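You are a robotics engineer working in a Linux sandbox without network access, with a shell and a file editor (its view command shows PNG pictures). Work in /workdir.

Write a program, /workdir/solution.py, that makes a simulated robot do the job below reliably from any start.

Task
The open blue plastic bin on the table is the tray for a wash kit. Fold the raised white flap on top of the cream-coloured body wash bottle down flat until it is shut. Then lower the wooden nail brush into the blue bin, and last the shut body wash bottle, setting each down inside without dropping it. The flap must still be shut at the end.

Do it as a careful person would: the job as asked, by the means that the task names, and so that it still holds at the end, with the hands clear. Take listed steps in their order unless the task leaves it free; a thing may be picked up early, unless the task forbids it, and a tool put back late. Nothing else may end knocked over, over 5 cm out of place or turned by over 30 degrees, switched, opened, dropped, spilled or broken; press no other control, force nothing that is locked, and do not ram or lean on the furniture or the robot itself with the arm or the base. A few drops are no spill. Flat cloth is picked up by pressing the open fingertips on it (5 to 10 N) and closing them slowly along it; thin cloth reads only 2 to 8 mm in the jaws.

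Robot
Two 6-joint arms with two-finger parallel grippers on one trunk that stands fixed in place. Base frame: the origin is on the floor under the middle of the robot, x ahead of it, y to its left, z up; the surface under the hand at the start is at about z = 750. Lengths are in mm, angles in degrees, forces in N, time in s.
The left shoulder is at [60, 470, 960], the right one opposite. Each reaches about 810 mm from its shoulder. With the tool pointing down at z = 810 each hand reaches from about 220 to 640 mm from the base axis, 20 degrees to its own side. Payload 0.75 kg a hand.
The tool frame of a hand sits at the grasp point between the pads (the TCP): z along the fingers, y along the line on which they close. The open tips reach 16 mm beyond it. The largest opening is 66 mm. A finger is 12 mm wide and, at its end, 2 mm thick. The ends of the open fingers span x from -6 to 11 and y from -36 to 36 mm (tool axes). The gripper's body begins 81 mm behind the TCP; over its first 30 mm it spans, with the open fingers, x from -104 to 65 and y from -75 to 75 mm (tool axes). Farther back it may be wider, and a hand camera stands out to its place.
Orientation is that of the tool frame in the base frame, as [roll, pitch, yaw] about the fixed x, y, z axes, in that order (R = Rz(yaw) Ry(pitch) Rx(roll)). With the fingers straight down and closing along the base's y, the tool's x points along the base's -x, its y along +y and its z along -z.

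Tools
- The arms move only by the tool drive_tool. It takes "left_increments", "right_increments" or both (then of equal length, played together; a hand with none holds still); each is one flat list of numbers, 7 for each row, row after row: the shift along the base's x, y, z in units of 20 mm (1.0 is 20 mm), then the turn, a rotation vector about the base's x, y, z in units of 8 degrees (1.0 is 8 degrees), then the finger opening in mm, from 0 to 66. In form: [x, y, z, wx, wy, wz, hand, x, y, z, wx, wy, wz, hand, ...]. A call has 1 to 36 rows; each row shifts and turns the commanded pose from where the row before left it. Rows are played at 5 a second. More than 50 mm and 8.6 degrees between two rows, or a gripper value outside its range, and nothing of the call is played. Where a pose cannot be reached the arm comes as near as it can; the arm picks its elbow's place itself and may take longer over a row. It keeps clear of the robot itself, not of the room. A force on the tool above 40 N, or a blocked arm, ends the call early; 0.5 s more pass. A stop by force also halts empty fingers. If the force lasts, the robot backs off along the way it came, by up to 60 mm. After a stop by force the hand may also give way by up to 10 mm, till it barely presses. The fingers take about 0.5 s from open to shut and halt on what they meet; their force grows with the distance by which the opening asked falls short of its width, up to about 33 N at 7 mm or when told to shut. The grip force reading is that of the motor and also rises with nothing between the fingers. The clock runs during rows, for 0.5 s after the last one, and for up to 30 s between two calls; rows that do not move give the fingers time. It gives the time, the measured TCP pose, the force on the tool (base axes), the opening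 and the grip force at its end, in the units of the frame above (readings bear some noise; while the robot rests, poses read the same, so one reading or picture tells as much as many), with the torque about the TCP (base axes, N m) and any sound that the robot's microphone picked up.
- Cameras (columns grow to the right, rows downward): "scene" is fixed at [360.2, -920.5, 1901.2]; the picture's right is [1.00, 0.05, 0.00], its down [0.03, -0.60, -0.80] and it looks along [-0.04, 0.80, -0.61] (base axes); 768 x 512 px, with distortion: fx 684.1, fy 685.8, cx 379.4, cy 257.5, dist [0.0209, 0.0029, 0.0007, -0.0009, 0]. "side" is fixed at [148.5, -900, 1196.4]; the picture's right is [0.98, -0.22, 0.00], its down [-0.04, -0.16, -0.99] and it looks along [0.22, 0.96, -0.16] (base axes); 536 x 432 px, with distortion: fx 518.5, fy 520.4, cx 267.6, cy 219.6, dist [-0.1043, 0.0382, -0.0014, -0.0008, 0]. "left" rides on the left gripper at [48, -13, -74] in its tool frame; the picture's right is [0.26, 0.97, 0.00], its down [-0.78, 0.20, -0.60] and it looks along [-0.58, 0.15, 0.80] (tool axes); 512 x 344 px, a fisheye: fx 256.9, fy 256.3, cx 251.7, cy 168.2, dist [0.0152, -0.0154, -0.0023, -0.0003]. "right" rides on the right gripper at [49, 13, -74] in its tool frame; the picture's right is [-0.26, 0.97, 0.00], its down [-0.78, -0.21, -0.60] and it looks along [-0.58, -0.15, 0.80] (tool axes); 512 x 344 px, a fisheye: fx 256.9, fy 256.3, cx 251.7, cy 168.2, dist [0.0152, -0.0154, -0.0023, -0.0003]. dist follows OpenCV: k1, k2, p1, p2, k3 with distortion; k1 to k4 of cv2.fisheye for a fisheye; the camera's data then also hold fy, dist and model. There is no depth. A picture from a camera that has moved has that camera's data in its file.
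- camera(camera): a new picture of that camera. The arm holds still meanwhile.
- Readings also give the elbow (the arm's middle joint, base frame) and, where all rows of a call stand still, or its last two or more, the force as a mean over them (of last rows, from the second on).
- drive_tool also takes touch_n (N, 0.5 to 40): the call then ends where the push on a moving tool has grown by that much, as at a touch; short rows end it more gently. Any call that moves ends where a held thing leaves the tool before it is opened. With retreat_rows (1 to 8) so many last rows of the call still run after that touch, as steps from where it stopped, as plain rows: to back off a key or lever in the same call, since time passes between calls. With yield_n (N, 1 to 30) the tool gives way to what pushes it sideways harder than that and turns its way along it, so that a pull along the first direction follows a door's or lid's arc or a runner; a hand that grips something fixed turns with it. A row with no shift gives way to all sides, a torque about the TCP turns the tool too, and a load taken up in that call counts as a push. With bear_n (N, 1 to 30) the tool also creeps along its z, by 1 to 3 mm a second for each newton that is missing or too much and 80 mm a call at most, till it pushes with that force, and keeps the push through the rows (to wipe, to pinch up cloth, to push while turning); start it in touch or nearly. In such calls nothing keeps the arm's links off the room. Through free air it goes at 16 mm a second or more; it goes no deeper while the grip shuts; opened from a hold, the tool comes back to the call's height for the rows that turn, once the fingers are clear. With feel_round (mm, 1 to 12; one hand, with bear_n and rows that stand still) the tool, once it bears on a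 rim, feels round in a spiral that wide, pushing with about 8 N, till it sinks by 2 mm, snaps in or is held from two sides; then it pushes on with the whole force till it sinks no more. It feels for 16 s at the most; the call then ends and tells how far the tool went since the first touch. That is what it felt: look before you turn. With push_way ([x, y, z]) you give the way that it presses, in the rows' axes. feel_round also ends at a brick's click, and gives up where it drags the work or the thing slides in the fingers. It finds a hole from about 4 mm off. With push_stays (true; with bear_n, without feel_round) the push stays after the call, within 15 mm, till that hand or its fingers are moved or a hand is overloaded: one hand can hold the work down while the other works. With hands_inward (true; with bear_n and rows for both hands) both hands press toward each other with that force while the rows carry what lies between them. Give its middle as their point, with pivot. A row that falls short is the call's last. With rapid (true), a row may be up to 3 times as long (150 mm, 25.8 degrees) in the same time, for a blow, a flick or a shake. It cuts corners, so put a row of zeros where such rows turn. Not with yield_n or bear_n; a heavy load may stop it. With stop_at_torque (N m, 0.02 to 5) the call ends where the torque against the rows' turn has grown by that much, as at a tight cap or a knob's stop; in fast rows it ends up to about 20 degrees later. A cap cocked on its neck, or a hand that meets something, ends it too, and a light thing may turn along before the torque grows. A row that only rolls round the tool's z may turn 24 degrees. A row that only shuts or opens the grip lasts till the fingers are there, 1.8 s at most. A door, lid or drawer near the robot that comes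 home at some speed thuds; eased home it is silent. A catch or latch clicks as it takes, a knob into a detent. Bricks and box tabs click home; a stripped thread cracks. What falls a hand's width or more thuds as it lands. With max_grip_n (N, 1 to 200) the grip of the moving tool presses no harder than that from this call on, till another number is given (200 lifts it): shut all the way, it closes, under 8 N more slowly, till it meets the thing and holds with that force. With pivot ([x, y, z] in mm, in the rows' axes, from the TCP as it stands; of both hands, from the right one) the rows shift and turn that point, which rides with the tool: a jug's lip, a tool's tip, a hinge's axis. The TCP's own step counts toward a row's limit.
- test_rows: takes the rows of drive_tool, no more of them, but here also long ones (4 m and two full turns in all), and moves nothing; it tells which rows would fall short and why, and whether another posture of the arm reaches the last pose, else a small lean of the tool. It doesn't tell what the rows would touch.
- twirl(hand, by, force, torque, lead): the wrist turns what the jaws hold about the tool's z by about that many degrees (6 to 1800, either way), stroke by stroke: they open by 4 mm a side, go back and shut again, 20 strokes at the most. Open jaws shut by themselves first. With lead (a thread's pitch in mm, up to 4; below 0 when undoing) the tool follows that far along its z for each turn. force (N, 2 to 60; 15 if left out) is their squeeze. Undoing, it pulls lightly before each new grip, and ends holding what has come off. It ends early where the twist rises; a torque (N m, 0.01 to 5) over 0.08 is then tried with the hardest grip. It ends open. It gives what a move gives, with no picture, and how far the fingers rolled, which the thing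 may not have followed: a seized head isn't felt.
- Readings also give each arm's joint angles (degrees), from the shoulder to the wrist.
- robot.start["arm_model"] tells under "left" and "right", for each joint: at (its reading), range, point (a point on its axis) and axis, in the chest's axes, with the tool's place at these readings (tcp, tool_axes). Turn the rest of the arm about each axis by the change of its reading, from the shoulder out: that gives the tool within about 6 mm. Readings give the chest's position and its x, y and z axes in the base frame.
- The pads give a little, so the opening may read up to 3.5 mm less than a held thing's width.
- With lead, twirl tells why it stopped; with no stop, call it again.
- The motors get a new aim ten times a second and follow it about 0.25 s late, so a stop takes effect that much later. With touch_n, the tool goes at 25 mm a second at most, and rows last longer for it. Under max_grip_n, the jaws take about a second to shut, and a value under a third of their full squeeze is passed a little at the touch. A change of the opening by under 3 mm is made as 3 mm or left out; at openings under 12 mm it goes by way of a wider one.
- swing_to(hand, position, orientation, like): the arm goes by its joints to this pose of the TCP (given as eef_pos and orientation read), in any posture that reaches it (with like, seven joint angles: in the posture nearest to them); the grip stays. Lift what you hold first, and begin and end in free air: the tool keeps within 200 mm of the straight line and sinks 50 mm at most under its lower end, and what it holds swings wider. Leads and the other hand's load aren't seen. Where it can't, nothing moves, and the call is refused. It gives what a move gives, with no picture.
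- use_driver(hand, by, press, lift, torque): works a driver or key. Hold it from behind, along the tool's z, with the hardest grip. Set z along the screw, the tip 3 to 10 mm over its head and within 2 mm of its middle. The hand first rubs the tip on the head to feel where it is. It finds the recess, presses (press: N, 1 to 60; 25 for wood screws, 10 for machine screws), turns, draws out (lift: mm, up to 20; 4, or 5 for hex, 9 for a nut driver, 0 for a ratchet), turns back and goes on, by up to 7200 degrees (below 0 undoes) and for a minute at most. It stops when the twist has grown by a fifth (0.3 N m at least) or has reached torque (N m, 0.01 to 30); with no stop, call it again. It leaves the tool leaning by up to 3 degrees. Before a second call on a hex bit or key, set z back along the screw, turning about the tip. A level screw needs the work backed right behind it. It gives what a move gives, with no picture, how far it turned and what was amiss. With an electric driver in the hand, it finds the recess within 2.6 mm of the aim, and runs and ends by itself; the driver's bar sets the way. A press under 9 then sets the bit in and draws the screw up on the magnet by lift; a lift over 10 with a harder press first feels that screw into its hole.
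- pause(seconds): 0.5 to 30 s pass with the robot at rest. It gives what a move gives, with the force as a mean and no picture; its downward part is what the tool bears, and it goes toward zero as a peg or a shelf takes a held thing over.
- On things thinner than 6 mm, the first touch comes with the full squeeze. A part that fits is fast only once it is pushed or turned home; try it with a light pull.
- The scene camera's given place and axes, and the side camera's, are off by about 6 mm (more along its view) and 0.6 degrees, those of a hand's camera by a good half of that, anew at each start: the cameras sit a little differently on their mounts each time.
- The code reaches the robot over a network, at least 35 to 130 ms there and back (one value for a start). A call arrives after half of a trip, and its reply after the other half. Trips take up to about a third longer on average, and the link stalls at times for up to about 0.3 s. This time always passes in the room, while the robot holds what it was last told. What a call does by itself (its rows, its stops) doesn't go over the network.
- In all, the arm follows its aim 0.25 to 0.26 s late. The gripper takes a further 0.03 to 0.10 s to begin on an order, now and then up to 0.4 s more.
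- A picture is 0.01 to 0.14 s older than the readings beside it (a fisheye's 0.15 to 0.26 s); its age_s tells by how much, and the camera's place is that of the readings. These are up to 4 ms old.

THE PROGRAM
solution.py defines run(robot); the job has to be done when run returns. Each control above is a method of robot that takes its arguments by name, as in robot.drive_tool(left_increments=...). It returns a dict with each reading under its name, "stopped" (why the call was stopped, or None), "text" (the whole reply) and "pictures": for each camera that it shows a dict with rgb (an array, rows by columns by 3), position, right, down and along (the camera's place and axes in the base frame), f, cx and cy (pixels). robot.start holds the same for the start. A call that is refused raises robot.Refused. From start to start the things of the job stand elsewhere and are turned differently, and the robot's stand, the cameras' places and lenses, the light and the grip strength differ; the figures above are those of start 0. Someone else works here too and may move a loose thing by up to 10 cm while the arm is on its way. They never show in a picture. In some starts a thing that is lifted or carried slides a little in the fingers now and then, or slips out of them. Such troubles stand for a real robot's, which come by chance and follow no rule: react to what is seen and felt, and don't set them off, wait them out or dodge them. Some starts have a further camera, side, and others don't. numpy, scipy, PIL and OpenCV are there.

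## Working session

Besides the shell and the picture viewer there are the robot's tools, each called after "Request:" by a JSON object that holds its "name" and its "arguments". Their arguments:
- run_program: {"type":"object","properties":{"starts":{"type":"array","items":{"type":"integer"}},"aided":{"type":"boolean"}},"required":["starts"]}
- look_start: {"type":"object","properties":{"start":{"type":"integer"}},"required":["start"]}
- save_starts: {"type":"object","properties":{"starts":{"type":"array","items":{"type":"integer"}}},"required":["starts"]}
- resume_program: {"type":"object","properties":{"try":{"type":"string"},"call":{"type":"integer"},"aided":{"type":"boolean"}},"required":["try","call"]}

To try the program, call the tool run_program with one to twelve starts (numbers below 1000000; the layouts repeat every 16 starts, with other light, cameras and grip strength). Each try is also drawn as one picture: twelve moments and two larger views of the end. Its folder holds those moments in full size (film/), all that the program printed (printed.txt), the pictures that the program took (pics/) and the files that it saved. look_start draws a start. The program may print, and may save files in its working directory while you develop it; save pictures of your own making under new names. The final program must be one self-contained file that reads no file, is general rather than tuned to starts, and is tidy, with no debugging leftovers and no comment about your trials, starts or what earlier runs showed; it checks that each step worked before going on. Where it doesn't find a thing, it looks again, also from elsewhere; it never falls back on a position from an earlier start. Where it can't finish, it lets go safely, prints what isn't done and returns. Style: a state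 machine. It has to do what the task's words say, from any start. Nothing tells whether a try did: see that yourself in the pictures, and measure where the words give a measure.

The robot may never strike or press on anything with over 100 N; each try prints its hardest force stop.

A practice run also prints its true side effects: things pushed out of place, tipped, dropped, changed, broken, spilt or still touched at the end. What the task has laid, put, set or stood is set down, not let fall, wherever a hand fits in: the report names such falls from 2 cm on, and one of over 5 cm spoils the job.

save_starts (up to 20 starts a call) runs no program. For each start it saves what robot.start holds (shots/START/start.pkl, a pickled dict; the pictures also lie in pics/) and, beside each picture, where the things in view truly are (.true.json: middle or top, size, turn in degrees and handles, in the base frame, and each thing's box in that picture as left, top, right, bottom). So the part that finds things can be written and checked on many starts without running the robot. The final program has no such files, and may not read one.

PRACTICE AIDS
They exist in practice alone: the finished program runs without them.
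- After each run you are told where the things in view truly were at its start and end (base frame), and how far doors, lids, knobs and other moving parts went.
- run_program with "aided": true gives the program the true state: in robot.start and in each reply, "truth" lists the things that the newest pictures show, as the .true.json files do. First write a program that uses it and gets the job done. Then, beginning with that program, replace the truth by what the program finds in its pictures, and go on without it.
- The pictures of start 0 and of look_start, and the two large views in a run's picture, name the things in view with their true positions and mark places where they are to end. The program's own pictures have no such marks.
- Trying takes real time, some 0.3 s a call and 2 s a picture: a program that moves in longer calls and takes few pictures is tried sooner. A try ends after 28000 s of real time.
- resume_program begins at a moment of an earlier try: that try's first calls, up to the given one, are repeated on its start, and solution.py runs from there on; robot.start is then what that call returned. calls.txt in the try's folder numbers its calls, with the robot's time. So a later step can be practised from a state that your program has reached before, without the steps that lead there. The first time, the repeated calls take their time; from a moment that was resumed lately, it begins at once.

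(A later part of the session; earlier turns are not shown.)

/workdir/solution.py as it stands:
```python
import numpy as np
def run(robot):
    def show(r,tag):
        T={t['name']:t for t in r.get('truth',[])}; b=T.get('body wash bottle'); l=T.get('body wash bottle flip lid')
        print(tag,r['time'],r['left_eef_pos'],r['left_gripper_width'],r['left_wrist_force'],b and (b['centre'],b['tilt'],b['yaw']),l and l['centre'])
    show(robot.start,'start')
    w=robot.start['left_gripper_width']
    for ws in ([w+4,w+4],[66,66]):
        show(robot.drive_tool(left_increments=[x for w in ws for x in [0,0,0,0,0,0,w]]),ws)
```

```bash
cd /workdir/dev; cat p4_arm.py
```

```text
# ---------------------------------------------------------------- arms

SHOULDERS = {"left": np.array([60.0, 470.0, 960.0]), "right": np.array([60.0, -470.0, 960.0])}
UPPER_ARM, FOREARM, HAND, UPPER_ARM_BEND = 305.9, 300.0, 199.7, 11.31
EASY_STRETCH, FULL_STRETCH = 562.0, 590.0  # of the wrist from the shoulder
JOINT_RANGES = np.array([[-120, 120], [-100, 68], [5, 175], [-110, 110], [14, 122], [-168, 168]])
WIDE_OPEN = 66.0
BLOCKED = 15.0  # an upward force that friction does not explain
FREE_HEIGHT = TABLE_Z + 265.0  # from here up the empty hand passes over everything


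class Setback(Exception):
    """A step did not work out; the state machine decides what comes next."""


class Slipped(Setback):
    """The held thing has left the fingers."""


def attitude(heading, pitch=0.0, roll=0.0):
    """Tool rotation with the fingers down, swung toward the heading by pitch and to its left by roll."""
    return spin(heading) @ about(0, roll) @ about(1, -np.asarray(pitch)) @ np.diag([-1.0, 1.0, -1.0])


def tool_pose(side, joints):
    """Position and rotation of the tool at the joint angles."""
    waist = spin(joints[0])
    forearm = waist @ about(1, joints[1] + joints[2])
    rotation = forearm @ spin(joints[3]) @ about(1, joints[4]) @ spin(joints[5])
    return elbow_at(side, joints) + FOREARM * forearm[:, 2] + HAND * rotation[:, 2], rotation


def elbow_at(side, joints):
    return SHOULDERS[side] + UPPER_ARM * (spin(joints[..., 0]) @ about(1, joints[..., 1] + UPPER_ARM_BEND))[..., 2]


def joints_for(side, position, rotation):
    """Elbow-up joint angles for one or many tool poses, and how far the wrist is from the shoulder."""
    wrist = position - HAND * rotation[..., 2] - SHOULDERS[side]
    stretch = np.linalg.norm(wrist, axis=-1)
    span = np.clip(stretch, 100.0, UPPER_ARM + FOREARM - 3)
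    waist = np.degrees(np.arctan2(wrist[..., 1], wrist[..., 0]))
    slope = np.degrees(np.arccos(wrist[..., 2] / stretch))
    lift = np.degrees(np.arccos((UPPER_ARM ** 2 + span ** 2 - FOREARM ** 2) / (2 * UPPER_ARM * span)))
    bend = np.degrees(np.arccos((span ** 2 - UPPER_ARM ** 2 - FOREARM ** 2) / (2 * UPPER_ARM * FOREARM)))
    rest = np.swapaxes(spin(waist) @ about(1, slope - lift + bend), -1, -2) @ rotation
    wrist_joints = np.degrees([np.arctan2(rest[..., 1, 2], rest[..., 0, 2]), np.arccos(np.clip(rest[..., 2, 2], -1, 1)),
                               np.arctan2(rest[..., 2, 1], -rest[..., 2, 0])])
    return np.stack([waist, slope - lift - UPPER_ARM_BEND, bend + UPPER_ARM_BEND, *wrist_joints], -1), stretch


class Mount:
    """Finds how far a hand's camera sits from its given place, from where the open fingers show in its pictures."""
    OFFSETS = block(np.arange(-11, 11.1), np.arange(-8, 8.1), np.arange(-15, 15.1))

    def __init__(self, side, picture, position, rotation):
        edges, counts = FINGER_EDGES * [1, 1 if side == "left" else -1, 1], (14, 14, 4, 4, 10, 10)
        points = np.vstack([np.linspace(*edge, count) for edge, count in zip(edges, counts)]) @ rotation.T + position
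        along = np.repeat(unit(edges[:, 1] - edges[:, 0]), counts, 0) @ rotation.T
        camera = Camera(picture)
        self.pixels = camera.project(points - (self.OFFSETS @ rotation.T)[:, None])
        self.normals = unit(camera.project(points + along) - camera.project(points))[:, ::-1] * [1, -1]
        self.evidence, self.offset = [], np.zeros(3)

    def add(self, picture):
        logs = np.log(cv2.GaussianBlur(np.asarray(picture["rgb"], np.float32), (0, 0), 1.3) + 20)
        slopes = sum(sample(cv2.Sobel(logs, -1, 1 - k, k) / 8, self.pixels) * self.normals[:, k, None] for k in (0, 1))
        strength = np.linalg.norm(slopes, axis=-1)
        self.evidence.append((strength / (strength + 0.07)).mean(1))
        mean = np.mean(self.evidence, 0)
        self.offset = np.average(self.OFFSETS, 0, np.exp(60 * (mean - mean.max())))


class Arm:
    """One arm. Poses are level ones: the readings, corrected by the lean and rise that its camera has shown."""

    def __init__(self, robot, side):
        self.robot, self.side, self.shoulder = robot, side, SHOULDERS[side]
        self.opening = WIDE_OPEN
        self.held_width, self.load = None, []
        self.clicks = 0
        self.slack = np.zeros(6)
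        self.waist_lean, self.rise, self.doubt = np.zeros(3), 0.0, 3.5
        self.read(robot.start)
        self.aim = self.rotation
        self.first_picture = robot.start["pictures"][side], self.read_position, self.read_rotation
        self.mount = Mount(side, *self.first_picture)
        if self.width > WIDE_OPEN - 1:
            self.mount.add(self.first_picture[0])

    def read(self, reply):
        side = self.side
        self.read_position = np.array(reply[f"{side}_eef_pos"], float)
        self.read_rotation = Rotation.from_euler("xyz", reply[f"{side}_orientation"], degrees=True).as_matrix()
        self.joints = np.delete(reply[f"{side}_joint angles"], 2) * ([-1, 1, 1, -1, 1, -1] if side == "left" else 1.0)
        self.width = reply[f"{side}_gripper_width"]
        self.support = reply[f"{side}_wrist_force"][2]  # the upward force on the tool, with the joints' friction

    @property
    def lean(self):
        return spin(self.joints[0]) @ self.waist_lean

    @property
    def position(self):
        return self.read_position + self.rise * UP

    @property
    def rotation(self):
        return turn(self.lean) @ self.read_rotation

    def learn(self, fit):
        """Take over a fit's corrections. The upright bottle shows the lean best; after it, no other thing counts."""
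        telling = fit.thing.name == "bottle" and fit.thing.rest == "upright" and fit.shown > 0.65
        if telling or self.doubt > 1:
            self.waist_lean = spin(-self.joints[0]) @ fit.lean
            self.doubt = 1.0 if telling else 2.5
        self.rise = fit.rise

    def bearing(self, point):
        """Direction from the shoulder to the point, in degrees."""
        return np.degrees(np.arctan2(*(point - self.shoulder)[1::-1]))

    def distance(self, point):
        return np.linalg.norm((point - self.shoulder)[..., :2], axis=-1)

    def unlean(self, position, rotation):
        """The tool rotation to be read when it truly has the given one."""
        return turn(-spin(self.bearing(position.reshape(-1, 3).mean(0))) @ self.waist_lean) @ rotation

    def solve(self, position, rotation):
        return joints_for(self.side, position - self.rise * UP, self.unlean(position, rotation))

    def raised(self, position, rotation, height):
        """The position lifted to at least the height, and drawn toward the shoulder where the reach demands it."""
        lift = np.maximum(height - position[..., 2], 0.0)[..., None] * UP
        wrist = position - self.rise * UP - HAND * self.unlean(position, rotation)[..., 2] - self.shoulder
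        stretch = np.clip(np.linalg.norm(wrist, axis=-1), EASY_STRETCH, FULL_STRETCH - 1)
        allowed = np.sqrt(np.maximum(stretch ** 2 - (wrist + lift)[..., 2] ** 2, 1.0))
        excess = np.maximum(np.linalg.norm(wrist[..., :2], axis=-1) - allowed, 0.0)
        return position + lift - excess[..., None] * unit(wrist * [1, 1, 0])

    def drive(self, steps):
        """Play (shift, turn) steps and one of rest; tells whether all were played."""
        rows = [[*(shift / 20), *(rotvec / 8), self.opening] for shift, rotvec in steps] + [[0] * 6 + [self.opening]]
        for first in range(0, len(rows), 36):
            reply = self.robot.drive_tool(**{f"{self.side}_increments": np.ravel(rows[first:first + 36]).tolist()})
            self.read(reply)
            self.clicks += any(line.startswith("heard") and "click" in line for line in reply["text"].splitlines())
            if self.held_width is not None and self.width < 0.5 * self.held_width:
                self.held_width, self.load = None, []
                raise Slipped("the thing has slipped out of the fingers")
            if reply["stopped"]:
                return False
        return True

    def shift(self, offset):
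        """Move the commanded pose by the offset, whatever the joints make of it."""
        count = int(np.linalg.norm(offset) / 12) + 1
        return self.drive([(np.asarray(offset, float) / count, np.zeros(3))] * count)

    def set_opening(self, opening):
        changed = opening != self.opening
        self.opening, self.held_width, self.load = opening, None, []
        if changed:
            self.drive([(np.zeros(3), np.zeros(3))])

    def follow(self, poses, pace=30.0):
        """Pass through the poses. Friction alone may stop a stretched arm; it then goes on more slowly."""
        for attempt in range(10):
            before = self.position
            if self.play(poses, 8.0 if attempt else pace):
                return
            stretched = self.solve(self.position, self.rotation)[1] > EASY_STRETCH - 20
            if attempt and not (stretched and np.linalg.norm(self.position - before) > 2):
                break
            left = np.linalg.norm(poses[-1][0] - self.position)
            poses = [pose for pose in poses[:-1] if np.linalg.norm(poses[-1][0] - pose[0]) < left - 10] + poses[-1:]
        raise Setback("the arm is held up")

    def play(self, poses, pace):
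        """Pass through the poses joint by joint, leading each joint by the play that its friction gives it."""
        start, joints, slack = self.joints, self.joints, self.slack
        aims, self.aim = [joints + slack], poses[-1][1]
        for position, rotation in poses:
            goal = self.solve(position, rotation)[0]
            play = np.array([0.13, self.distance(position) / 520, 0.35, 0.35, 0.2, 0.15])
            slack = np.where(np.abs(goal - joints) > 0.15, np.sign(goal - joints) * play, slack)
            aims += [joints + slack + 0.1 * (goal - joints), goal + slack]
            joints = goal
        played = self.drive([step for pair in zip(aims, aims[1:]) for step in self.steps_between(*pair, pace)])
        moved = self.joints - start
        carried = np.clip(self.slack + aims[-1] - aims[0] - moved, -play, play)
        self.slack = np.where(np.abs(moved) > 0.35, slack, carried)
        return played

    def steps_between(self, first, last, pace):
        count = int(abs(last[2] - first[2]) / (3 if min(first[2], last[2]) < 60 else 12)) + 1
        while True:
            poses = [tool_pose(self.side, joints) for joints in np.linspace(first, last, count + 1)]
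            steps = [(b[0] - a[0], turn_of(b[1] @ a[1].T)) for a, b in zip(poses, poses[1:])]
            longest = max(max(np.linalg.norm(shift) / pace, np.linalg.norm(rotvec) / 8) for shift, rotvec in steps)
            if longest <= 1:
                return steps
            count = max(count + 1, int(count * longest))

    def move(self, position, rotation, tolerance=2.5, pace=20.0):
        """Go straight to a nearby pose and correct until the readings agree within the tolerance, axis by axis."""
        for _ in range(5):
            count = int(np.linalg.norm(position - self.position) / 35) + 1
            self.follow([(point, rotation) for point in np.linspace(self.position, position, count + 1)[1:]], pace)
            miss = position - self.position
            if np.linalg.norm(miss / tolerance) < 1:
                return
            if miss[2] < -4 and self.support > BLOCKED:
                raise Setback("something is in the hand's way")
        if np.linalg.norm(miss / np.add(tolerance, 8)) > 1:
            raise Setback("the hand cannot get to its place")

    def column(self, position, rotation, height):
        """Poses from the given one straight up to the height."""
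        count = int(max(height - position[2], 0) / 45) + 1
        return [(self.raised(position, rotation, z), rotation) for z in np.linspace(position[2], height, count + 1)[1:]]

    def lift(self, height):
        for shortfall in (8, 14, 20):
            if self.position[2] < height - shortfall:
                self.follow(self.column(self.position, self.aim, height), 20.0)
        if self.position[2] < height - 25:
            raise Setback("the hand cannot rise")

    def draw_back(self, opening):
        """Open the fingers so far, rise into free air, and open them fully there."""
        self.set_opening(min(opening, WIDE_OPEN))
        self.lift(FREE_HEIGHT)
        self.set_opening(WIDE_OPEN)

    def travel(self, position, rotation, height, tolerance=6.0):
        """Go to a pose by way of the given height."""
        self.lift(height)
        above = self.column(position, rotation, height)[::-1]
        self.follow(above[:1])
        if position[2] < height:
            if np.linalg.norm(self.position - above[0][0]) > 8:
                self.move(*above[0], tolerance=8.0)
            self.follow(above[1:] + [(position, rotation)], 20.0)
        if np.linalg.norm((self.position - position) / tolerance) > 1:
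            self.move(position, rotation, tolerance)

    def park(self):
        home = self.shoulder * [1, 0.85, 1] + [220, 0, 160]
        if np.linalg.norm(self.position - home) > 50:
            self.travel(home, attitude(0), FREE_HEIGHT, tolerance=40.0)

    def press_down(self, farthest, hardest, done=lambda: False):
        """Go down in small steps until the hand stalls and pushes with hardest N more than friction; then ease off.

        Tells whether it came to that push.
        """
        start, lead, friction, firm = self.position, 0.0, 6.0, False
        for _ in range(int(farthest / 4) + 20):
            before = self.position
            if firm or done() or start[2] - before[2] > farthest:
                break
            if not self.shift((start - before) * [0.5, 0.5, 0] - 4 * UP):
                firm, lead = lead > 20, 0.0  # after a stop by force the arm eases off by itself
                continue
            sunk = before[2] - self.position[2]
            lead = max(lead + 4 - sunk, 0.0)  # how far the command lies past what stops the hand
            if sunk > 3.2 and self.support < friction + 3:
                lead, friction = 0.0, np.clip(self.support, 5.5, friction + 1)
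            firm = lead > 4 and self.support > friction + hardest
        self.shift(lead * UP)
        return firm

    def view_of(self, picture, position, rotation):
        """A picture taken at this pose of the tool, with the fingers and their load masked as they are now."""
        picture = {**picture, "position": picture["position"] + rotation @ self.mount.offset}
        view = View(picture, position, self.lean, self.rise, self.doubt)
        fingers = [hull @ rotation.T + position for hull in finger_hulls(self.width)]
        view.balance(fingers)
        view.hide(fingers, 4)
        view.hide([part @ rotation.T + position for part in self.load], 10)
        if self.load:
            view.least_share = 0.25
        return view

    def view(self):
        picture = self.robot.camera(camera=self.side)["pictures"][self.side]
        if self.width > WIDE_OPEN - 1 and len(self.mount.evidence) < 6:
            self.mount.add(picture)
        return self.view_of(picture, self.read_position, self.read_rotation)

    def field_of_view(self):
        """A function that tells by how many pixels points of the tool frame lie inside the picture's free part."""
        _, position, rotation = self.first_picture
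        view = self.view_of(*self.first_picture)
        free = np.pad(view.clear > 0, 200).astype(np.uint8)
        depth = cv2.distanceTransform(free, cv2.DIST_L2, 3) - cv2.distanceTransform(1 - free, cv2.DIST_L2, 3)
        last = np.array(depth.shape[::-1]) - 1
        return lambda points: sample(depth, np.clip(view.project(points @ rotation.T + position) + 200, 0, last))
```

```bash
cd /workdir/dev; cat p5_plan.py; cat build.py dbg.py chk.py lg.sh
```

```text
# ---------------------------------------------------------------- choosing poses

TIP_LENGTH, BACK_OFF = 16.0, 65.0
UNFIT = 45.0  # a plan that costs more is out of reach or too tight


def edge_points(xs, ys, zs, spacing=16.0):
    """Points along the edges of a box."""
    axes = [np.linspace(low, high, int(np.ceil((high - low) / spacing)) + 1) for low, high in (xs, ys, zs)]
    points = block(*axes)
    return points[((points == [xs[0], ys[0], zs[0]]) | (points == [xs[1], ys[1], zs[1]])).sum(1) >= 2]


def body_points(side):
    """The gripper's rail, cameras and motor, in the tool frame."""
    seat = -13 if side == "left" else 13
    return np.vstack([edge_points((-28, 30), (-75, 75), (-100, -75), 25.0),
                      edge_points((40, 65), (seat - 12, seat + 12), (-95, -65), 30.0),
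                      edge_points((-108, -50), (-27, 27), (-140, -100), 20.0),
                      edge_points((-30, 30), (-30, 30), (-215, -120), 32.0)])


BODY_POINTS = {side: body_points(side) for side in SHOULDERS}
GRIPPER_CORNERS = np.array([[0.0, 0, 16], [0, -75, -90], [0, 75, -90], [65, 0, -80], [-108, 0, -120], [0, 0, -215]])
FINGER_POINTS = np.vstack([block((-half_x, half_x), (-half_y, half_y), (z,)) for z, half_x, half_y
                           in ((16, 7, 36), (-4, 13, 44), (-24, 20, 52), (-45, 27, 60), (-60, 31, 61))])


def one(poses):
    """The first of many poses."""
    return poses[0][0], poses[1][0]


def posed(points, positions, rotations):
    """Points of the tool frame in the base frame, for each of many poses."""
    return positions[:, None] + points @ np.swapaxes(rotations, 1, 2)


def prisms(thing, entered=False):
    """The thing as upright boxes: x, y, yaw, half sizes and top. A bin to be entered is a pit between thick walls."""
    if thing.name == "bin" and entered:
        x, y, far = BIN_HALF_WIDTH - 3, BIN_HALF_LENGTH - 3, 300.0
        gate = BIN_HALF_WIDTH - BIN_LIP
        boxes = [((x, far), (-far, far), BIN_HEIGHT), ((-far, -x), (-far, far), BIN_HEIGHT),
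                 ((-far, far), (y - 8, far), BIN_HEIGHT), ((-far, far), (-far, -y), BIN_LOW_END),
                 ((gate, far), (-far, -y), BIN_HEIGHT), ((-far, -gate), (-far, -y), BIN_HEIGHT)]
    else:
        parts = replace(thing, foot=np.zeros(3), yaw=0.0).parts()
        groups = [parts[:-3], parts[-3:]] if thing.name == "bottle" else [parts]
        boxes = [(*zip(points.min(0)[:2], points.max(0)[:2]), points[:, 2].max()) for points in map(np.vstack, groups)]
    return [[*(thing.foot + spin(thing.yaw) @ [np.mean(xs), np.mean(ys), 0])[:2], thing.yaw,
             np.ptp(xs) / 2, np.ptp(ys) / 2, thing.foot[2] + top] for xs, ys, top in boxes]


class Room:
    """What is known of the room: upright boxes for the things and for the robot's trunk,
    and a zone between the robot and the things that can hold no wall."""
    TRUNK = [[0, 0, 0, 165, 560, 825]] + [[*shoulder[:2], 0, 70, 70, shoulder[2]] for shoulder in SHOULDERS.values()]

    def __init__(self, things, visited, entered=False):
        self.boxes = np.float32(self.TRUNK + [prism for thing in things for prism in prisms(thing, entered)])
        corners = [part for thing in things + visited for part in thing.parts()]
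        corners.append(block((-150, 250), (-570, 570), (0,)))
        self.bounds = ConvexHull(np.vstack(corners)[:, :2]).equations

    def clearance(self, clouds):
        """The least gap between each cloud of points and the boxes; below zero where they overlap."""
        x, y, z = np.moveaxis(clouds.astype(np.float32), -1, 0).copy()
        least = np.full(len(clouds), np.inf)
        for centre_x, centre_y, yaw, half_x, half_y, top in self.boxes:
            cos, sin = np.cos(np.radians(yaw)), np.sin(np.radians(yaw))
            across = np.abs((x - centre_x) * cos + (y - centre_y) * sin) - half_x
            along = np.abs((y - centre_y) * cos - (x - centre_x) * sin) - half_y
            least = np.minimum(least, np.maximum(np.maximum(across, along), z - top).min(-1))
        return least

    def overhang(self, positions, rotations):
        """How far the gripper reaches out of the zone, for each pose."""
        corners = posed(GRIPPER_CORNERS, positions, rotations)[..., :2]
        return (corners @ self.bounds[:, :2].T + self.bounds[:, 2]).max((1, 2))


def over(value, limit, scale):
    """A cost that grows once the value passes the limit."""
    return (np.maximum(value - limit, 0) / scale) ** 2


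def under(value, limit, scale):
    return over(limit, value, scale)


def reach_cost(arm, positions, rotations):
    """Cost of the postures for tool poses: mild for a long reach or a twisted wrist, steep past the limits."""
    joints, stretch = arm.solve(positions, rotations)
    cost = over(stretch, 545, 17) + (joints[:, 3] / 50) ** 2 + (joints[:, 5] / 250) ** 2
    limits = over(joints, JOINT_RANGES[:, 1], 0.5) + under(joints, JOINT_RANGES[:, 0], 0.5)
    # An upper arm that leans back swings the elbow out beside or behind the robot, where a wall may stand.
    waist, back = np.radians([joints[:, 0], np.minimum(joints[:, 1], 0)])
    outward = np.sign(arm.shoulder[1]) * np.sin(waist) * np.sin(back) * UPPER_ARM
    cost += over(outward, 80, 4) + under(joints[:, 1], -27, 2)
    return cost + over(np.abs(joints[:, 5]), 145, 20) + over(stretch, FULL_STRETCH - 4, 1.0) + limits.sum(1)


def room_cost(arm, positions, rotations, room, height, load=None):
    """Cost of tight room for the arm and its load, at the poses and on the way up from them to the height."""
    body = posed(BODY_POINTS[arm.side], positions, rotations)
    wrists, elbows = positions - HAND * rotations[..., 2], elbow_at(arm.side, arm.solve(positions, rotations)[0])
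    forearms = np.linspace(wrists, (wrists + elbows) / 2, 7, axis=1) - 28 * UP
    clouds = [posed(FINGER_POINTS, positions, rotations), body, forearms]
    clouds = np.concatenate(clouds + ([] if load is None else [posed(load, positions, rotations)]), 1)
    gaps = room.clearance(clouds)
    for share in (0.25, 0.5, 0.75, 1.0):
        way = arm.raised(positions, rotations, positions[:, 2] + share * (height - positions[:, 2])) - positions
        drawn = np.linalg.norm(way[:, :2], axis=1) > 1
        gaps[drawn] = np.minimum(gaps[drawn], room.clearance(clouds[drawn] + way[drawn, None]))
    joints = arm.solve(positions + way, rotations)[0]
    cost = under(gaps, 26, 7) + under(gaps, 7, 1.0) + over(joints[:, 4], JOINT_RANGES[4, 1], 0.5)
    return cost + under(body[..., 2].min(1), TABLE_Z + 95, 20) + over(room.overhang(positions, rotations), 50, 30)


def minimise(cost, ranges, guess=None):
    """The least costly values within the ranges, and that cost: random trials, narrowed round the best ones."""
    random = np.random.default_rng(0)
    low, high = np.array(ranges, float).T
    points = random.uniform(low, high, (300 * len(low), len(low))) if guess is None else np.clip([guess], low, high)
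    costs = cost(points)
    for keep, spread in zip(np.geomspace(40, 2, 16).astype(int), np.geomspace(0.15, 0.006, 16)):
        best = np.argsort(costs)[:keep]
        steps = random.normal(size=(400 // len(best), len(best), len(low))) * spread * np.minimum(high - low, 120)
        trials = np.clip(points[best] + steps * (random.random(steps.shape) < 0.6), low, high)
        scores = np.vstack([cost(trials.reshape(-1, len(low))).reshape(len(trials), -1), costs[best]])
        trials = np.concatenate([trials, points[None, best]])
        points, costs = trials[scores.argmin(0), np.arange(len(best))], scores.min(0)
    return points[np.argmin(costs)], float(costs.min())


def look_pose(arm, things, room, margin, lowest, wish, over_point=None):
    """A tool pose above lowest that shows the things with a margin in mm, turned little from the wished rotation.

    With over_point, the hand keeps close above that point. Gives None where no such pose is within reach.
    """
    rim = BIN_RIM[[0, 27, 56, 83] * 4 + [14, 42, 70], 0]  # its corners, which count most, and the walls' middles
    clouds = [thing.to_base(rim) if thing.name == "bin" else np.vstack(thing.parts()) for thing in things]
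    points = np.vstack([cloud[::len(cloud) // 24 | 1] for cloud in clouds])
    points = points + margin * unit((points - things[0].foot) * [1, 1, 0])
    inside = arm.field_of_view()
    middle, roam = (things[0].foot, 150.0) if over_point is None else (over_point, 60.0)
    tilt = 6.0 if len(arm.load) > 1 else 22.0  # the bottle is carried about level

    def poses(values):
        return middle * [1, 1, 0] + values[:, 3:], turn(values[:, :3] * [1, 1, 0]) @ spin(values[:, 2]) @ wish

    def cost(values):
        positions, rotations = poses(values)
        hidden = ramp(inside((points - positions[:, None]) @ rotations), 14, -30).mean(1)
        strays = (values - [0, 0, 0, 0, 0, lowest]) / [tilt, tilt, 25, roam, roam, 60]
        return ((strays ** 2).sum(1) + (25 if arm.load else 60) * hidden + reach_cost(arm, positions, rotations)
                + over(room.overhang(positions, rotations), 25, 12))

    ranges = [(-60, 60), (-60, 60), (-180, 180), (-300, 300), (-300, 300), (lowest, lowest + 200)]
    values, least = minimise(cost, ranges)
    return one(poses(values[None])) if least < 2 * UNFIT else None


def sweep_poses(bottle, angles, stance):
    """Tool poses at which the tip of the finger behind the flap carries it along, for the flap's angles.

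    A stance is a half turn of the hand (0 or 1), its pitch, and how far its fingers point to the bottle's front.
    """
    flip, pitch, roll = np.asarray(stance).T
    sign = np.where(flip > 0.5, -1.0, 1.0)
    rotations = attitude(bottle.yaw + 90 * (1 - sign), pitch, -sign * roll)
    behind = sign[..., None] * rotations[..., 1] * WIDE_OPEN / 2 + TIP_LENGTH * rotations[..., 2]
    poses = []
    for angle in angles:
        # While the flap leans back the pad meets its top edge; from there on the tip bears on its face.
        edge = swing_flap([0, -CAP_RADIUS, FLAP_TOP], angle) - 8 * UP
        tip = edge if angle > 90 else swing_flap([0, -11.5, FLAP_TOP], angle)
        poses.append((bottle.to_base(tip) - behind, rotations))
    return poses


def plan_sweep(arm, bottle, others):
    """The least costly stance for folding the flap, and its cost."""
    room = Room(others, [bottle])

    def cost(stances):
        poses = sweep_poses(bottle, (135, 80, 10), stances)
        reach = np.max([reach_cost(arm, positions + 10 * UP, rotations) for positions, rotations in poses], 0)
        leaning = (stances[:, 1] / 20) ** 2 + (stances[:, 2] / np.where(stances[:, 2] < 0, 3, 14)) ** 2
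        return reach + leaning + room_cost(arm, *poses[0], room, FREE_HEIGHT)

    return minimise(cost, [(0, 1), (-40, 40), (-7, 30)])


# For each thing and rest: the height of the grip, the widths that the fingers may read, the ranges of the grip's
# pitch, offset and roll, and the ranges of the drop's roll and added pitch.
BRUSH_RANGES = [(-10, 45), (-10, 26), (-30, 30)], [(-35, 35), (-15, 15)]
FALLEN_BOTTLE_RANGES = [(-10, 30), (0, 0), (0, 0)], [(-8, 8), (-8, 8)]
GRIPS = {
    ("brush", "upright"): (31.0, (28, 44), *BRUSH_RANGES),
    ("brush", "on its back"): (24.0, (24, 44), *BRUSH_RANGES),
    ("brush", "on its side"): (29.0, (16, 44), *BRUSH_RANGES),
    ("bottle", "upright"): (CAP_BOTTOM + 12.5, (30, 48), [(0, 70), (0, 0), (0, 0)], [(0, 0), (0, 0)]),
    ("bottle", "lying"): (28.0, (54, 65), *FALLEN_BOTTLE_RANGES),
    ("bottle", "on its edge"): (38.0, (32, 65), *FALLEN_BOTTLE_RANGES),
}


class Transfer:
    """Costs and poses for one arm that takes a thing to a site: the bin, or a spot on the table.

    A grip is the hand's heading on the thing, its pitch, its offset along that heading, and its roll.
    A drop is the thing's place and yaw in the site's frame, and the hand's roll and added pitch there.
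    """

    def __init__(self, arm, thing, others, site):
        self.arm, self.thing, self.others, self.site = arm, thing, others, site
        in_bin = site.name == "bin"
        self.standing = thing.name == "bottle" and thing.rest == "upright"
        self.grip_height, self.widths, grip_ranges, lean_ranges = GRIPS[thing.name, thing.rest]
        self.grip_ranges = [(-90, 270)] + grip_ranges
        self.drop_ranges = ([(-30, 30), (-75, 75), (-90, 270)] if in_bin else [(0, 0)] * 3) + lean_ranges
        points = np.vstack(replace(thing, foot=np.zeros(3), yaw=0.0).parts())
        low, high = points.min(0), points.max(0)
        self.outline = edge_points((low[0], high[0]), (low[1], high[1]), (0, min(high[2], 120.0)), 48.0)
        self.middle = (low + high) * [0.5, 0.5, 0]
        tops = [prism[5] for other in others for prism in prisms(other)] + [TABLE_Z + BIN_HEIGHT]
        self.height = max(tops) + self.grip_height + (32 if self.standing else 45)
        self.floor = site.foot[2] + (BIN_FLOOR if in_bin else 0.0)
        self.around_pick, self.around_site = Room(others, [thing]), Room(others, [thing, site], in_bin)
        if in_bin and thing.name == "bottle" and not self.standing:
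            # There is no lane for it beside the brush, so it is laid on top.
            self.floor += BRUSH_HEIGHT
            self.around_site = Room([site], [thing], in_bin)

    def hold(self, grips):
        """The hand's heading and place in the thing's level frame."""
        headings = grips[:, 0] if self.standing else 180 * np.round(grips[:, 0] / 180)
        return headings, spin(headings)[..., 0] * grips[:, 2:3] + self.grip_height * UP

    def pick_poses(self, grips):
        headings, places = self.hold(grips)
        thing = self.thing
        return thing.foot + places @ spin(thing.yaw).T, attitude(thing.yaw + headings, grips[:, 1], grips[:, 3])

    def approach_poses(self, grips):
        """Poses short of the grips from which the camera has the whole thing in view."""
        positions, rotations = self.pick_poses(grips)
        return positions - BACK_OFF * rotations[..., 2] + (grips[:, 2:3] + 6) * rotations[..., 0], rotations

    def in_hand(self, points, grips):
        """Points of the thing's level frame in the tool frame, for each grip."""
        headings, places = self.hold(grips)
        return (points - places[:, None]) @ attitude(headings, grips[:, 1])

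    def targets(self, drops):
        """The points of the site's floor under the middle of the thing."""
        return (drops[:, :3] * [1, 1, 0]) @ spin(self.site.yaw).T + [*self.site.foot[:2], self.floor]

    def drop_poses(self, grips, drops):
        headings = self.site.yaw + drops[:, 2] + self.hold(grips)[0]
        rotations = attitude(headings, grips[:, 1] + drops[:, 4], drops[:, 3])
        hanging = self.in_hand(self.outline, grips) @ np.swapaxes(rotations, 1, 2)
        positions = self.targets(drops) - hanging.mean(1)
        positions[:, 2] = self.floor - hanging[..., 2].min(1)
        return positions, rotations

    def dropped(self, drop):
        """The thing as it will rest."""
        yaw = wrap(self.site.yaw + drop[2])
        return replace(self.thing, foot=self.targets(drop[None])[0] - spin(yaw) @ self.middle, yaw=yaw)

    def pick_cost(self, grips):
        positions, rotations = self.pick_poses(grips)
        heading, pitch, offset, roll = grips.T
        cost = (pitch / 30) ** 2 + (offset / 24) ** 2 + (roll / 11) ** 2 + over(np.abs(roll), 14, 3)
        cost += reach_cost(self.arm, positions, rotations)
        if self.standing:
            # The flap's tab would catch in a finger, and a steep grip blinds the camera.
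            cost += over(np.abs(wrap(heading + 90, 180)), 10, 14) + over(np.abs(wrap(heading + 90, 180)), 30, 1.5)
            cost += over(pitch, 35, 7) + over(self.arm.solve(positions, rotations)[1], EASY_STRETCH, 4)
        return cost + np.maximum(room_cost(self.arm, positions, rotations, self.around_pick, self.height),
                                 room_cost(self.arm, *self.approach_poses(grips), self.around_pick, FREE_HEIGHT))

    def drop_cost(self, grips, drops):
        positions, rotations = self.drop_poses(grips, drops)
        cost = (drops[:, 3] / 16) ** 2 + (drops[:, 4] / 7) ** 2 + reach_cost(self.arm, positions, rotations)
        if self.site.name == "bin":
            # The brush is best laid toward the bin's low end, and the bottle stood in the other half.
            cost += ((drops[:, 1] + 50) / 60) ** 2 if self.thing.name == "brush" else ((drops[:, 1] - 40) / 90) ** 2
        if self.standing:
            # Errors of the hand's lean cancel out if the wrist is turned alike at both ends.
            wrists = [self.arm.solve(*poses)[0][:, 5] for poses in (self.pick_poses(grips), (positions, rotations))]
            cost += (np.subtract(*wrists) / 60) ** 2
        load = self.in_hand(self.outline, grips)
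        return cost + room_cost(self.arm, positions, rotations, self.around_site, self.height, load)

    def plan(self):
        """The best grip and drop, and their cost."""
        values, cost = minimise(lambda v: self.pick_cost(v[:, :4]) + self.drop_cost(v[:, :4], v[:, 4:]),
                                self.grip_ranges + self.drop_ranges)
        return values[:4], values[4:], cost

    def plan_drop(self, grip, guess=None):
        """The best drop for a given grip, and its cost."""
        return minimise(lambda drops: self.drop_cost(np.tile(grip, (len(drops), 1)), drops), self.drop_ranges, guess)


def best_transfer(arms, thing, others, site):
    """The least costly transfer by any of the arms, with its grip, drop and cost."""
    near = [arm for arm in arms if max(arm.distance(thing.foot), arm.distance(site.foot)) < 800] or arms[:1]
    plans = [(transfer, *transfer.plan()) for transfer in (Transfer(arm, thing, others, site) for arm in near)]
    return min(plans, key=lambda plan: plan[3])


def bare_spots(view, things, arms):
    """Spots of bare table that both arms reach, best first. The table is known to extend between the things."""
    axes = np.arange(180.0, 700, 20), np.arange(-300.0, 301, 20), [TABLE_Z]
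    feet = np.float32([thing.foot[:2] for thing in things])
    spots = np.array([spot for spot in block(*axes) if cv2.pointPolygonTest(feet, tuple(spot[:2]), True) > -25])
    if not len(spots):
        return []
    patches = spots[:, None] + np.vstack([oval(radius, radius, 0, count=radius // 2) for radius in range(10, 91, 10)])
    grey = np.log(view.image.mean(-1) + 20)
    slopes = np.hypot(cv2.Sobel(grey, -1, 1, 0), cv2.Sobel(grey, -1, 0, 1)) / 8
    busy = np.percentile(sample(slopes, view.project(patches)), 96, axis=1)
    costs = (np.max([arm.distance(spots) for arm in arms], 0) / 20 + over(busy, 0.04, 0.015)
             + under(Room(things, []).clearance(spots[:, None]), 110, 15))
    best = []
    for spot in spots[np.argsort(costs)[:len(spots) // 4 + 1]]:
        if all(np.linalg.norm(spot - other) > 55 for other in best):
            best.append(spot)
    return best[:2]
import glob,sys
s=''.join(open(f).read() for f in sorted(glob.glob('/workdir/dev/p[0-6]_*.py')))
if len(sys.argv)>1: s+=open('/workdir/dev/dbg.py').read().replace('__SAB__',open('/workdir/dev/sab.txt').read().strip() if sys.argv[1]=='sab' else '{}').replace('__NOSIDE__',str('noside' in sys.argv))
open('/workdir/solution.py','w').write(s)
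compile(s,'solution.py','exec'); print(len(s.splitlines()),'lines')

# ======== development hooks
import pickle as _pk, time as _tm, traceback as _tb
np.set_printoptions(suppress=True,precision=1,linewidth=220)
_NM={'bin':'bottle bin','brush':'nail brush','bottle':'body wash bottle'}
class _R:
    def __init__(s,r): s.r=r; s.start=r.start; s.Refused=r.Refused; s.T={t['name']:t for t in r.start.get('truth',[])}; s.n=0; s.t=0; s.log=open('log.txt','w'); s.pics=[]; s.last=None
    def p(s,*a): print(*a,file=s.log,flush=True)
    def _t(s,r):
        s.n+=1; s.t=r.get('time',s.t)
        for t in r.get('truth',[]):
            o=s.T.get(t['name'])
            if o and t['name'] in _NM.values() and s.job and not(s.job.arm and s.job.arm.held_width and _NM[s.job.target]==t['name']):
                d=np.linalg.norm(np.subtract(t['centre'],o['centre']))
                if d>2.5 or abs(t['tilt']-o['tilt'])>1: s.p('      !! moved',t['name'],o['centre'],'->',t['centre'],'yaw',o['yaw'],t['yaw'],'tilt',t['tilt'])
            s.T[t['name']]=t
    def drive_tool(s,**k):
        r=s.r.drive_tool(**k); s._t(r); h='left' if 'left_increments' in k else 'right'; rows=np.reshape(k[h+'_increments'],(-1,7))
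        ex=[l[:60] for l in r['text'].split('\n') if not l.startswith(('time','left','right','chest','stop'))]
        a=s.job.arm; f=s.T.get('body wash bottle flip lid',{}).get('now'); tr=''
        if a and a.held_width and _NM[s.job.target] in s.T:
            t=s.T[_NM[s.job.target]]; tr=f"held {np.array(t['centre'])-r[h+'_eef_pos']} tilt {t['tilt']} z {t['foot_top_z'][0]}"
            if s.job.target=='bottle': tr+=f" ax {np.degrees(unit(np.subtract(s.T['body wash bottle flip lid']['centre'],t['centre']))[:2])}"
        if a:
            Rm=turn(a.lean)@Rotation.from_euler('xyz',r[h+'_orientation'],degrees=True).as_matrix(); tr+=f" rerr {np.linalg.norm(turn_of(Rm@a.aim.T)):.1f} s{joints_for(h,np.array(r[h+'_eef_pos']),turn(-a.lean)@Rm)[1]:.0f}"
        s.p(f"      .{s.n} t{s.t:.0f} {h[0]} n{len(rows)} d{rows[:,:3].sum(0)*20} at",np.array(r[h+'_eef_pos']),'F',np.array(r[h+'_wrist_force']).round(),'w',r[h+'_gripper_width'],'flap',f,tr,*(['STOP',r['stopped'][11:90]] if r['stopped'] else []),*ex)
        return r
    def camera(s,**k):
        r=s.r.camera(**k); s._t(r); s.last=r['pictures'][k['camera']]; return r
def _wrap(cls,name,fn):
    old=getattr(cls,name); setattr(cls,name,lambda s,*a,**k:fn(old,s,*a,**k))
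def _sight(old,s,exp,*a,**k):
    name=exp.name; f=old(s,exp,*a,**k); R=s.robot; t=R.T.get(_NM[name]); arm=s.arm
    R.pics.append(dict(pic=R.last,mount=arm.mount.offset,tool=(arm.read_position,arm.read_rotation),width=arm.width,load=arm.load,name=name,lean=arm.lean,rise=arm.rise,doubt=arm.doubt,known=vars(exp),things={k:vars(t) for k,t in s.things.items()},truth=dict(R.T),fit=f and {**vars(f),'thing':vars(f.thing)},held=arm.held_width and s.target,call=R.n,side=arm.side))
    if f: R.p(f"   see#{len(R.pics)-1} {name} z{arm.position[2]:.0f} s{f.score:.2f} sh{f.shown:.2f} {f.thing.rest}",f.thing.foot,f'yaw {f.thing.yaw:.0f} flap {f.thing.flap:.0f} lean',f.lean,f'rise {f.rise:.1f}',*(['err',f.thing.foot[:2]-t['centre'][:2],f"{wrap(f.thing.yaw-t['yaw'],360 if name=='bin' else 180):.1f}"] if t else []))
    else: R.p(f'   see#{len(R.pics)-1}',name,'NONE')
    return f
_wrap(Job,'identify',_sight)
def _state(n):
    def f(old,s,*a,**k):
        s.robot.state=n; s.robot.p(f'{n.upper()} {s.target} call {s.robot.n} t {s.robot.t:.0f}')
        try: return old(s,*a,**k)
        except Exception as e: s.robot.p('  ** SETBACK',repr(e)); raise
    _wrap(Job,n,f)
for _n in 'search fold press pick place inspect recover release set_down'.split(): _state(_n)
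def _pl(old,s,*a,**k):
    r=old(s,*a,**k); s.arm.robot.p('   plan',s.arm.side,s.site.name,*[np.round(x,1) for x in r]); return r
_wrap(Transfer,'plan_drop',_pl)
def _pt(old,s):
    old(s); t=s.transfer; s.robot.p('   transfer',t.arm.side,t.site.name,t.site.foot,round(t.site.yaw),s.grip,s.drop,'cost',t.pick_cost(s.grip[None]),t.drop_cost(s.grip[None],s.drop[None]))
_wrap(Job,'plan_transfer',_pt)
def _st(old,s):
    r=old(s); s.robot.p('   stance',r[0].side,r[1]); return r
_wrap(Job,'take_stance',_st)
def run(robot):
    R=_R(robot)
    if __NOSIDE__: R.start={**R.start,'pictures':{k:v for k,v in R.start['pictures'].items() if k!='side'}}
    R.job=None; t0=_tm.time()
    try: R.job=Job(R); R.job.run()
    except Exception: R.p(_tb.format_exc()); print(_tb.format_exc())
    R.p('END',R.t,R.n,'real',round(_tm.time()-t0)); _pk.dump(R.pics,open('pics.pkl','wb'))
# practice-only: let go of the carried thing once, to rehearse the recovery
import os as _os
_SAB=__SAB__
def _key(s):
    t=s.robot.start.get('truth',[]); b=[x for x in t if x['name']=='body wash bottle']
    return b and tuple(int(c) for c in b[0]['centre'][:2])
def _lift(old,a,height):
    job=a.robot.job; todo=_SAB.get(_key(job))
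    if a.held_width and todo and todo[0][0]==job.target and job.robot.state=='pick':
        _,h,off,rv=todo.pop(0); a.robot.p('   SABOTAGE',h,off)
        a.follow(a.column(a.position,a.aim,a.position[2]+h),20.)
        if off is not None: a.move(a.position+off,a.aim@turn(rv),15.)
        a.robot.drive_tool(**{a.side+'_increments':[0,0,0,0,0,0,60.]*3})
    return old(a,height)
_wrap(Arm,'lift',_lift)
import sys,glob,re,numpy as np
for r in sorted(glob.glob(f'/workdir/runs/{sys.argv[1]}*'),key=lambda r:int(r.split('start')[1])):
    L=open(r+'/log.txt').read().split('\n'); print('==',r.split('/')[-1],L[-2])
    held=[]; low=[]; state=''
    def flush():
        if held:
            n=[np.linalg.norm(h[0]) for h in held]; print(f"   held {held[0][2]}: dist {n[0]:.0f}..[{min(n):.0f},{max(n):.0f}] tilt max {max(h[1] for h in held)} last {held[-1][1]}",*( [f"ax max {max(h[3] for h in held):.1f} last {held[-1][3]:.1f}"] if held[0][2]=='bottle' else [])); held.clear()
    for l in L:
        if l[:1].isupper():
            state=l.split()[0]; tg=l.split()[1] if len(l.split())>1 else ''
            if state in('PICK','INSPECT','RECOVER','END'): flush()
        m=re.search(r'held \[(.*?)\] tilt (\S+) z \S+(?: ax \[(.*?)\])?',l)
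        if m: held.append((np.array(m[1].split(),float),float(m[2]),tg,np.hypot(*np.array(m[3].split(),float)) if m[3] else 0))
        if 'SETBACK' in l or 'STOP' in l or 'leant' in l or 'Traceback' in l or 'thud' in l: print('  ',state,re.sub(' +',' ',l)[:200])
        m=re.search(r'!! moved (.*?) (\[.*?\]) -> (\[.*?\]).* tilt (\S+)',l)
        if m and (np.linalg.norm(np.subtract(eval(m[2]),eval(m[3])))>6 or float(m[4])>3): print('  ',state,l.strip())
        m=re.search(r'see#(\d+) (\w+) \S+ s(\S+)',l)
        if m and float(m[3])<.55: low.append(f'{state[:3]}#{m[1]} {m[2]} {m[3]}')
    if low: print('   low:',', '.join(low))
#!/bin/bash
# lg.sh run [fromPattern] [n] [all]
f=$(ls -d /workdir/runs/${1/s/*_start})/log.txt
awk -v pat="${2:-.}" '$0~pat{p=1} p' $f | { if [ -z "$4" ]; then grep -v '^      \.'; else cat; fi; } | sed -e 's/  */ /g; s/\[ /[/g; s/ \]/]/g; s/ upright//; s/\. / /g; s/\.\]/]/g; s/flap -\?0\(\.0\)\? //' | cut -c1-200 | head -${3:-60}
```

```bash
cd /workdir/dev; ./lg.sh 024s1017 'PICK brush' 45 a; sed -n 1,60p p2_models.py
```

```text
PICK brush call 41 t 68
 .42 t72 r n3 d[0 1.9 -7.5] at [242.2 7.5 1020] F [-9 -18 -8] w 65.9 rerr 0.6 s548
 .43 t77 r n20 d[34.6 -410.8 111.3] at [283.7 -399.1 1135] F [11 5 7] w 65.9 rerr 3.4 s444
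 transfer right brush [400 0 750] 90 [168.3 -9.1 2.4 -0.5] [0 0 0 3.7 -0.7] cost [0.2] [0.4]
 .45 t88 r n9 d[80.7 137.5 -118.2] at [356.1 -269.9 1017] F [-11 -7 -4] w 65.9 rerr 1.9 s462
 see#8 brush z1012 s1.04 sh1.00 [369.7 -291 750] yaw 173 lean [-4.1 -3.3 0] rise -5.2 err [-9.3 2] -1.7
 .47 t90 r n3 d[17.2 -23.4 3.2] at [373.2 -288.4 1021.4] F [-10 -4 -4] w 65.9 rerr 0.5 s470
 .48 t93 r n13 d[-3.1 -5.1 -172.5] at [373.3 -293.3 851.9] F [2 1 5] w 65.9 rerr 0.4 s399
 see#9 brush z847 s1.03 sh1.00 [377.7 -292.2 750] yaw 171 lean [-4.4 -3.3 0] rise -5.6 err [-1.3 0.8] -4.4
 .50 t94 r n3 d[11.4 1.8 3] at [381.8 -293 851.1] F [-14 -5 -1] w 65.9 rerr 0.7 s408
 see#10 brush z846 s1.02 sh1.00 [377.8 -291.1 750] yaw 171 lean [-4.4 -3.1 0] rise -5.9 err [-1.2 1.9] -4.3
 .52 t96 r n5 d[-2.1 -0.7 -45.1] at [383 -292.1 809.1] F [4 2 5] w 65.9 rerr 0.6 s401
 .53 t98 r n4 d[-4.2 1.3 -22] at [379.5 -290.4 786.7] F [3 1 5] w 65.9 rerr 0.8 s398
 see#11 brush z781 s0.95 sh1.00 [379.2 -291.5 750] yaw 170 lean [-4.2 -4.1 0] rise -5.3 err [0.2 1.5] -5.3
 .55 t99 r n3 d[2.6 -3.1 -0.4] at [380.6 -292.8 785.9] F [4 1 5] w 65.9 rerr 0.5 s398
 .56 t101 r n2 d[0 0 0] at [380.9 -293 785.6] F [-0 0 6] w 34.8 rerr 0.5 s397
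 .57 t105 r n19 d[2.6 -1.4 242.1] at [385.4 -295.8 1013.4] F [0 -1 -9] w 34.8 held [1.6 -2.2 -19.4] tilt 2 z 975.0 rerr 1.5 s473
PLACE brush call 57 t 105
SET_DOWN brush call 57 t 105
 .58 t109 r n14 d[-12.4 261.6 -10.3] at [371.7 -35.7 1010.5] F [-16 -20 -9] w 34.8 held [2.3 6.7 -18.5] tilt 5 z 972.0 rerr 5.2 s567
 .59 t112 r n16 d[24 27.6 -183] at [393.9 -7.1 831.6] F [2 3 5] w 34.8 held [-0.9 7.1 -18.6] tilt 3 z 795.0 rerr 0.7 s544
 .60 t114 r n3 d[8.2 4.1 4.4] at [399.6 -5.5 831.6] F [-15 -18 0] w 34.8 held [-0.6 6.5 -18.6] tilt 4 z 795.0 rerr 0.9 s550
 .61 t115 r n3 d[-3.6 1.8 -25] at [399.3 -2.8 810.5] F [0 1 4] w 34.8 held [-1.3 6.8 -18.5] tilt 4 z 773.0 rerr 0.8 s547
 .62 t116 r n2 d[0 0 -4] at [399.4 -2.7 806.9] F [2 4 5] w 34.8 held [-1.4 6.7 -18.9] tilt 4 z 770.0 rerr 0.8 s546
 .63 t117 r n2 d[-0 -0 -4] at [399.2 -2.6 802.3] F [1 2 4] w 34.8 held [-1.2 6.6 -18.3] tilt 4 z 765.0 rerr 0.7 s547
 .64 t118 r n2 d[0.1 -0.1 -4] at [399.1 -2.9 798.3] F [2 3 4] w 34.8 held [-1.1 6.9 -19.3] tilt 4 z 761.0 rerr 0.6 s546
 .65 t119 r n2 d[0.1 0.1 -4] at [398.9 -3 794.6] F [1 -1 4] w 34.8 held [-1.9 7 -18.6] tilt 3 z 758.0 rerr 0.7 s546
 .66 t120 r n2 d[0.2 0.1 -4] at [398.8 -2.8 789.5] F [-1 -1 5] w 34.8 held [-1.8 6.8 -18.5] tilt 3 z 753.0 rerr 0.7 s546
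 .67 t121 r n2 d[0.2 0 -4] at [398.7 -3 786.7] F [-4 -4 6] w 34.8 held [-1.7 7 -18.7] tilt 3 z 750.0 rerr 0.7 s546
 .68 t122 r n2 d[0.3 0.1 -4] at [399.1 -2 786.2] F [-7 -8 10] w 34.8 held [-2.1 7 -18.2] tilt 3 z 750.0 rerr 0.6 s546
 .69 t123 r n2 d[0 0 4.7] at [399.1 -1.9 786.2] F [-6 -7 6] w 34.8 held [-2.1 6.9 -18.2] tilt 3 z 750.0 rerr 0.6 s546
 !! moved nail brush [397.0, 5.0, 768.0] -> [398.0, 5.0, 767.0] yaw -87.0 -87.0 tilt 0
 .70 t124 r n2 d[0 0 0] at [399.4 -1.4 785.8] F [3 4 5] w 54.8 rerr 0.7 s546
 .71 t128 r n20 d[-25.2 -35 258.6] at [378.1 -34.2 1023.2] F [3 3 -7] w 54.8 rerr 0.9 s571
 .72 t130 r n2 d[0 0 0] at [377.9 -34.1 1025.6] F [-2 -1 -9] w 65.9 rerr 0.9 s572
PICK brush call 72 t 130
 .73 t134 r n19 d[-100.2 -367 88.2] at [280.4 -399.4 1134.3] F [11 4 6] w 65.9 rerr 2.4 s445
 transfer left bin [621.2 101.8 750] 48 [130.2 7.2 2.6 1.1] [9.1 -27.8 34.5 26.2 7.3] cost [0.3] [16.1]
 .75 t152 l n17 d[93.7 -348.1 -121.6] at [371.7 54.6 1002.9] F [-14 17 -5] w 65.9 rerr 2.9 s540
 see#12 brush z1002 s0.98 sh1.00 [392 -9.3 750] yaw 94 lean [1.4 3.1 0.1] rise 0.1 err [-6 -14.3] 0.8
 .77 t155 l n3 d[-0 4.5 29.7] at [373.3 54.5 1015.6] F [10 -14 2] w 65.9 rerr 0.7 s543
 .78 t156 l n5 d[-0.7 -28.6 -19.6] at [371.3 29.3 1015] F [-16 23 -10] w 65.9 rerr 0.5 s560
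 .79 t160 l n14 d[15.4 -19 -175.2] at [386.2 7.7 843.7] F [4 -5 6] w 65.9 rerr 0.2 s533
 see#13 brush z844 s0.87 sh1.00 [391.4 -4.4 750] yaw 93 lean [2 2.8 0.1] rise -2.1 err [-6.6 -9.4] 0.4
 !! moved nail brush [398.0, 5.0, 767.0] -> [350.0, -24.0, 767.0] yaw -87.0 -86.0 tilt 0


# ---------------------------------------------------------------- shapes of the things

TABLE_Z = 750.0

# Height, half width and half thickness of the bottle's body. The hinge lies on its +y side.
BOTTLE_PROFILE = [(0, 31, 18), (4, 34, 21), (24, 34.5, 21.3), (63, 30.8, 19.8), (95, 34, 21.4),
                  (120, 33.8, 21), (135, 26.7, 18.5), (157, 16.5, 16.5)]
CAP_RADIUS, CAP_BOTTOM, CAP_TOP, FLAP_TOP = 19.2, 157.0, 175.0, 185.5
HINGE = np.array([0.0, 19.0, 177.0])
BRUSH_HALF_LENGTH, BRUSH_HALF_WIDTH, WOOD_BOTTOM, BRUSH_HEIGHT = 47.2, 17.8, 14.0, 34.0
# The bin's length runs along its y; the cut-out end is at -y.
BIN_HALF_WIDTH, BIN_HALF_LENGTH, BIN_HEIGHT, BIN_LOW_END, BIN_LIP, BIN_FLOOR = 74.4, 117.2, 125.0, 66.0, 11.0, 4.0


def oval(half_x, half_y, z, power=2.0, count=28):
    t = np.linspace(0, 2 * np.pi, count, endpoint=False)
    c, s = np.cos(t), np.sin(t)
    return np.column_stack([half_x * np.sign(c) * np.abs(c) ** (2 / power),
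                            half_y * np.sign(s) * np.abs(s) ** (2 / power), np.full(count, float(z))])


def rounded_rectangle(half_x, half_y, radius, z):
    return np.array([[sx * (half_x - radius + radius * np.cos(t)), sy * (half_y - radius + radius * np.sin(t)), z]
                     for sx in (-1, 1) for sy in (-1, 1) for t in np.linspace(0, np.pi / 2, 5)])


def block(xs, ys, zs):
    return np.array([[x, y, z] for x in xs for y in ys for z in zs], float)


def swing_flap(points, angle):
    """Points of the shut flap, in the bottle's frame, once it stands open by the angle."""
    return (np.asarray(points, float) - HINGE) @ turn([-angle, 0, 0]).T + HINGE


def bottle_parts(flap):
    """Convex pieces of the bottle; the flap is the last one."""
    rings = [oval(a, b, z, 2.0 if a == b else 2.6) for z, a, b in BOTTLE_PROFILE]
    parts = [np.vstack(pair) for pair in zip(rings, rings[1:])]
    parts.append(np.vstack([oval(CAP_RADIUS, CAP_RADIUS, z) for z in (CAP_BOTTOM, CAP_TOP)]))
    lid = np.vstack([oval(CAP_RADIUS, CAP_RADIUS, z) for z in (CAP_TOP + 1, FLAP_TOP)])
    return parts + [swing_flap(lid, flap)]


def brush_parts():
    """The brush's wooden block; its dark bristles hardly show."""
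    levels = ((2, WOOD_BOTTOM), (0, WOOD_BOTTOM + 2), (0, BRUSH_HEIGHT - 4.4), (1.3, BRUSH_HEIGHT - 1.3),
              (4.4, BRUSH_HEIGHT))
    return [np.vstack([rounded_rectangle(BRUSH_HALF_LENGTH - inset, BRUSH_HALF_WIDTH - inset, 12 - inset, z)
                       for inset, z in levels])]


def bin_parts():
    """Convex pieces whose union has the bin's silhouette."""
    def ring(z):
        taper = 3.6 * (1 - z / BIN_HEIGHT)
        return rounded_rectangle(BIN_HALF_WIDTH - taper, BIN_HALF_LENGTH - taper, 3, z)
```

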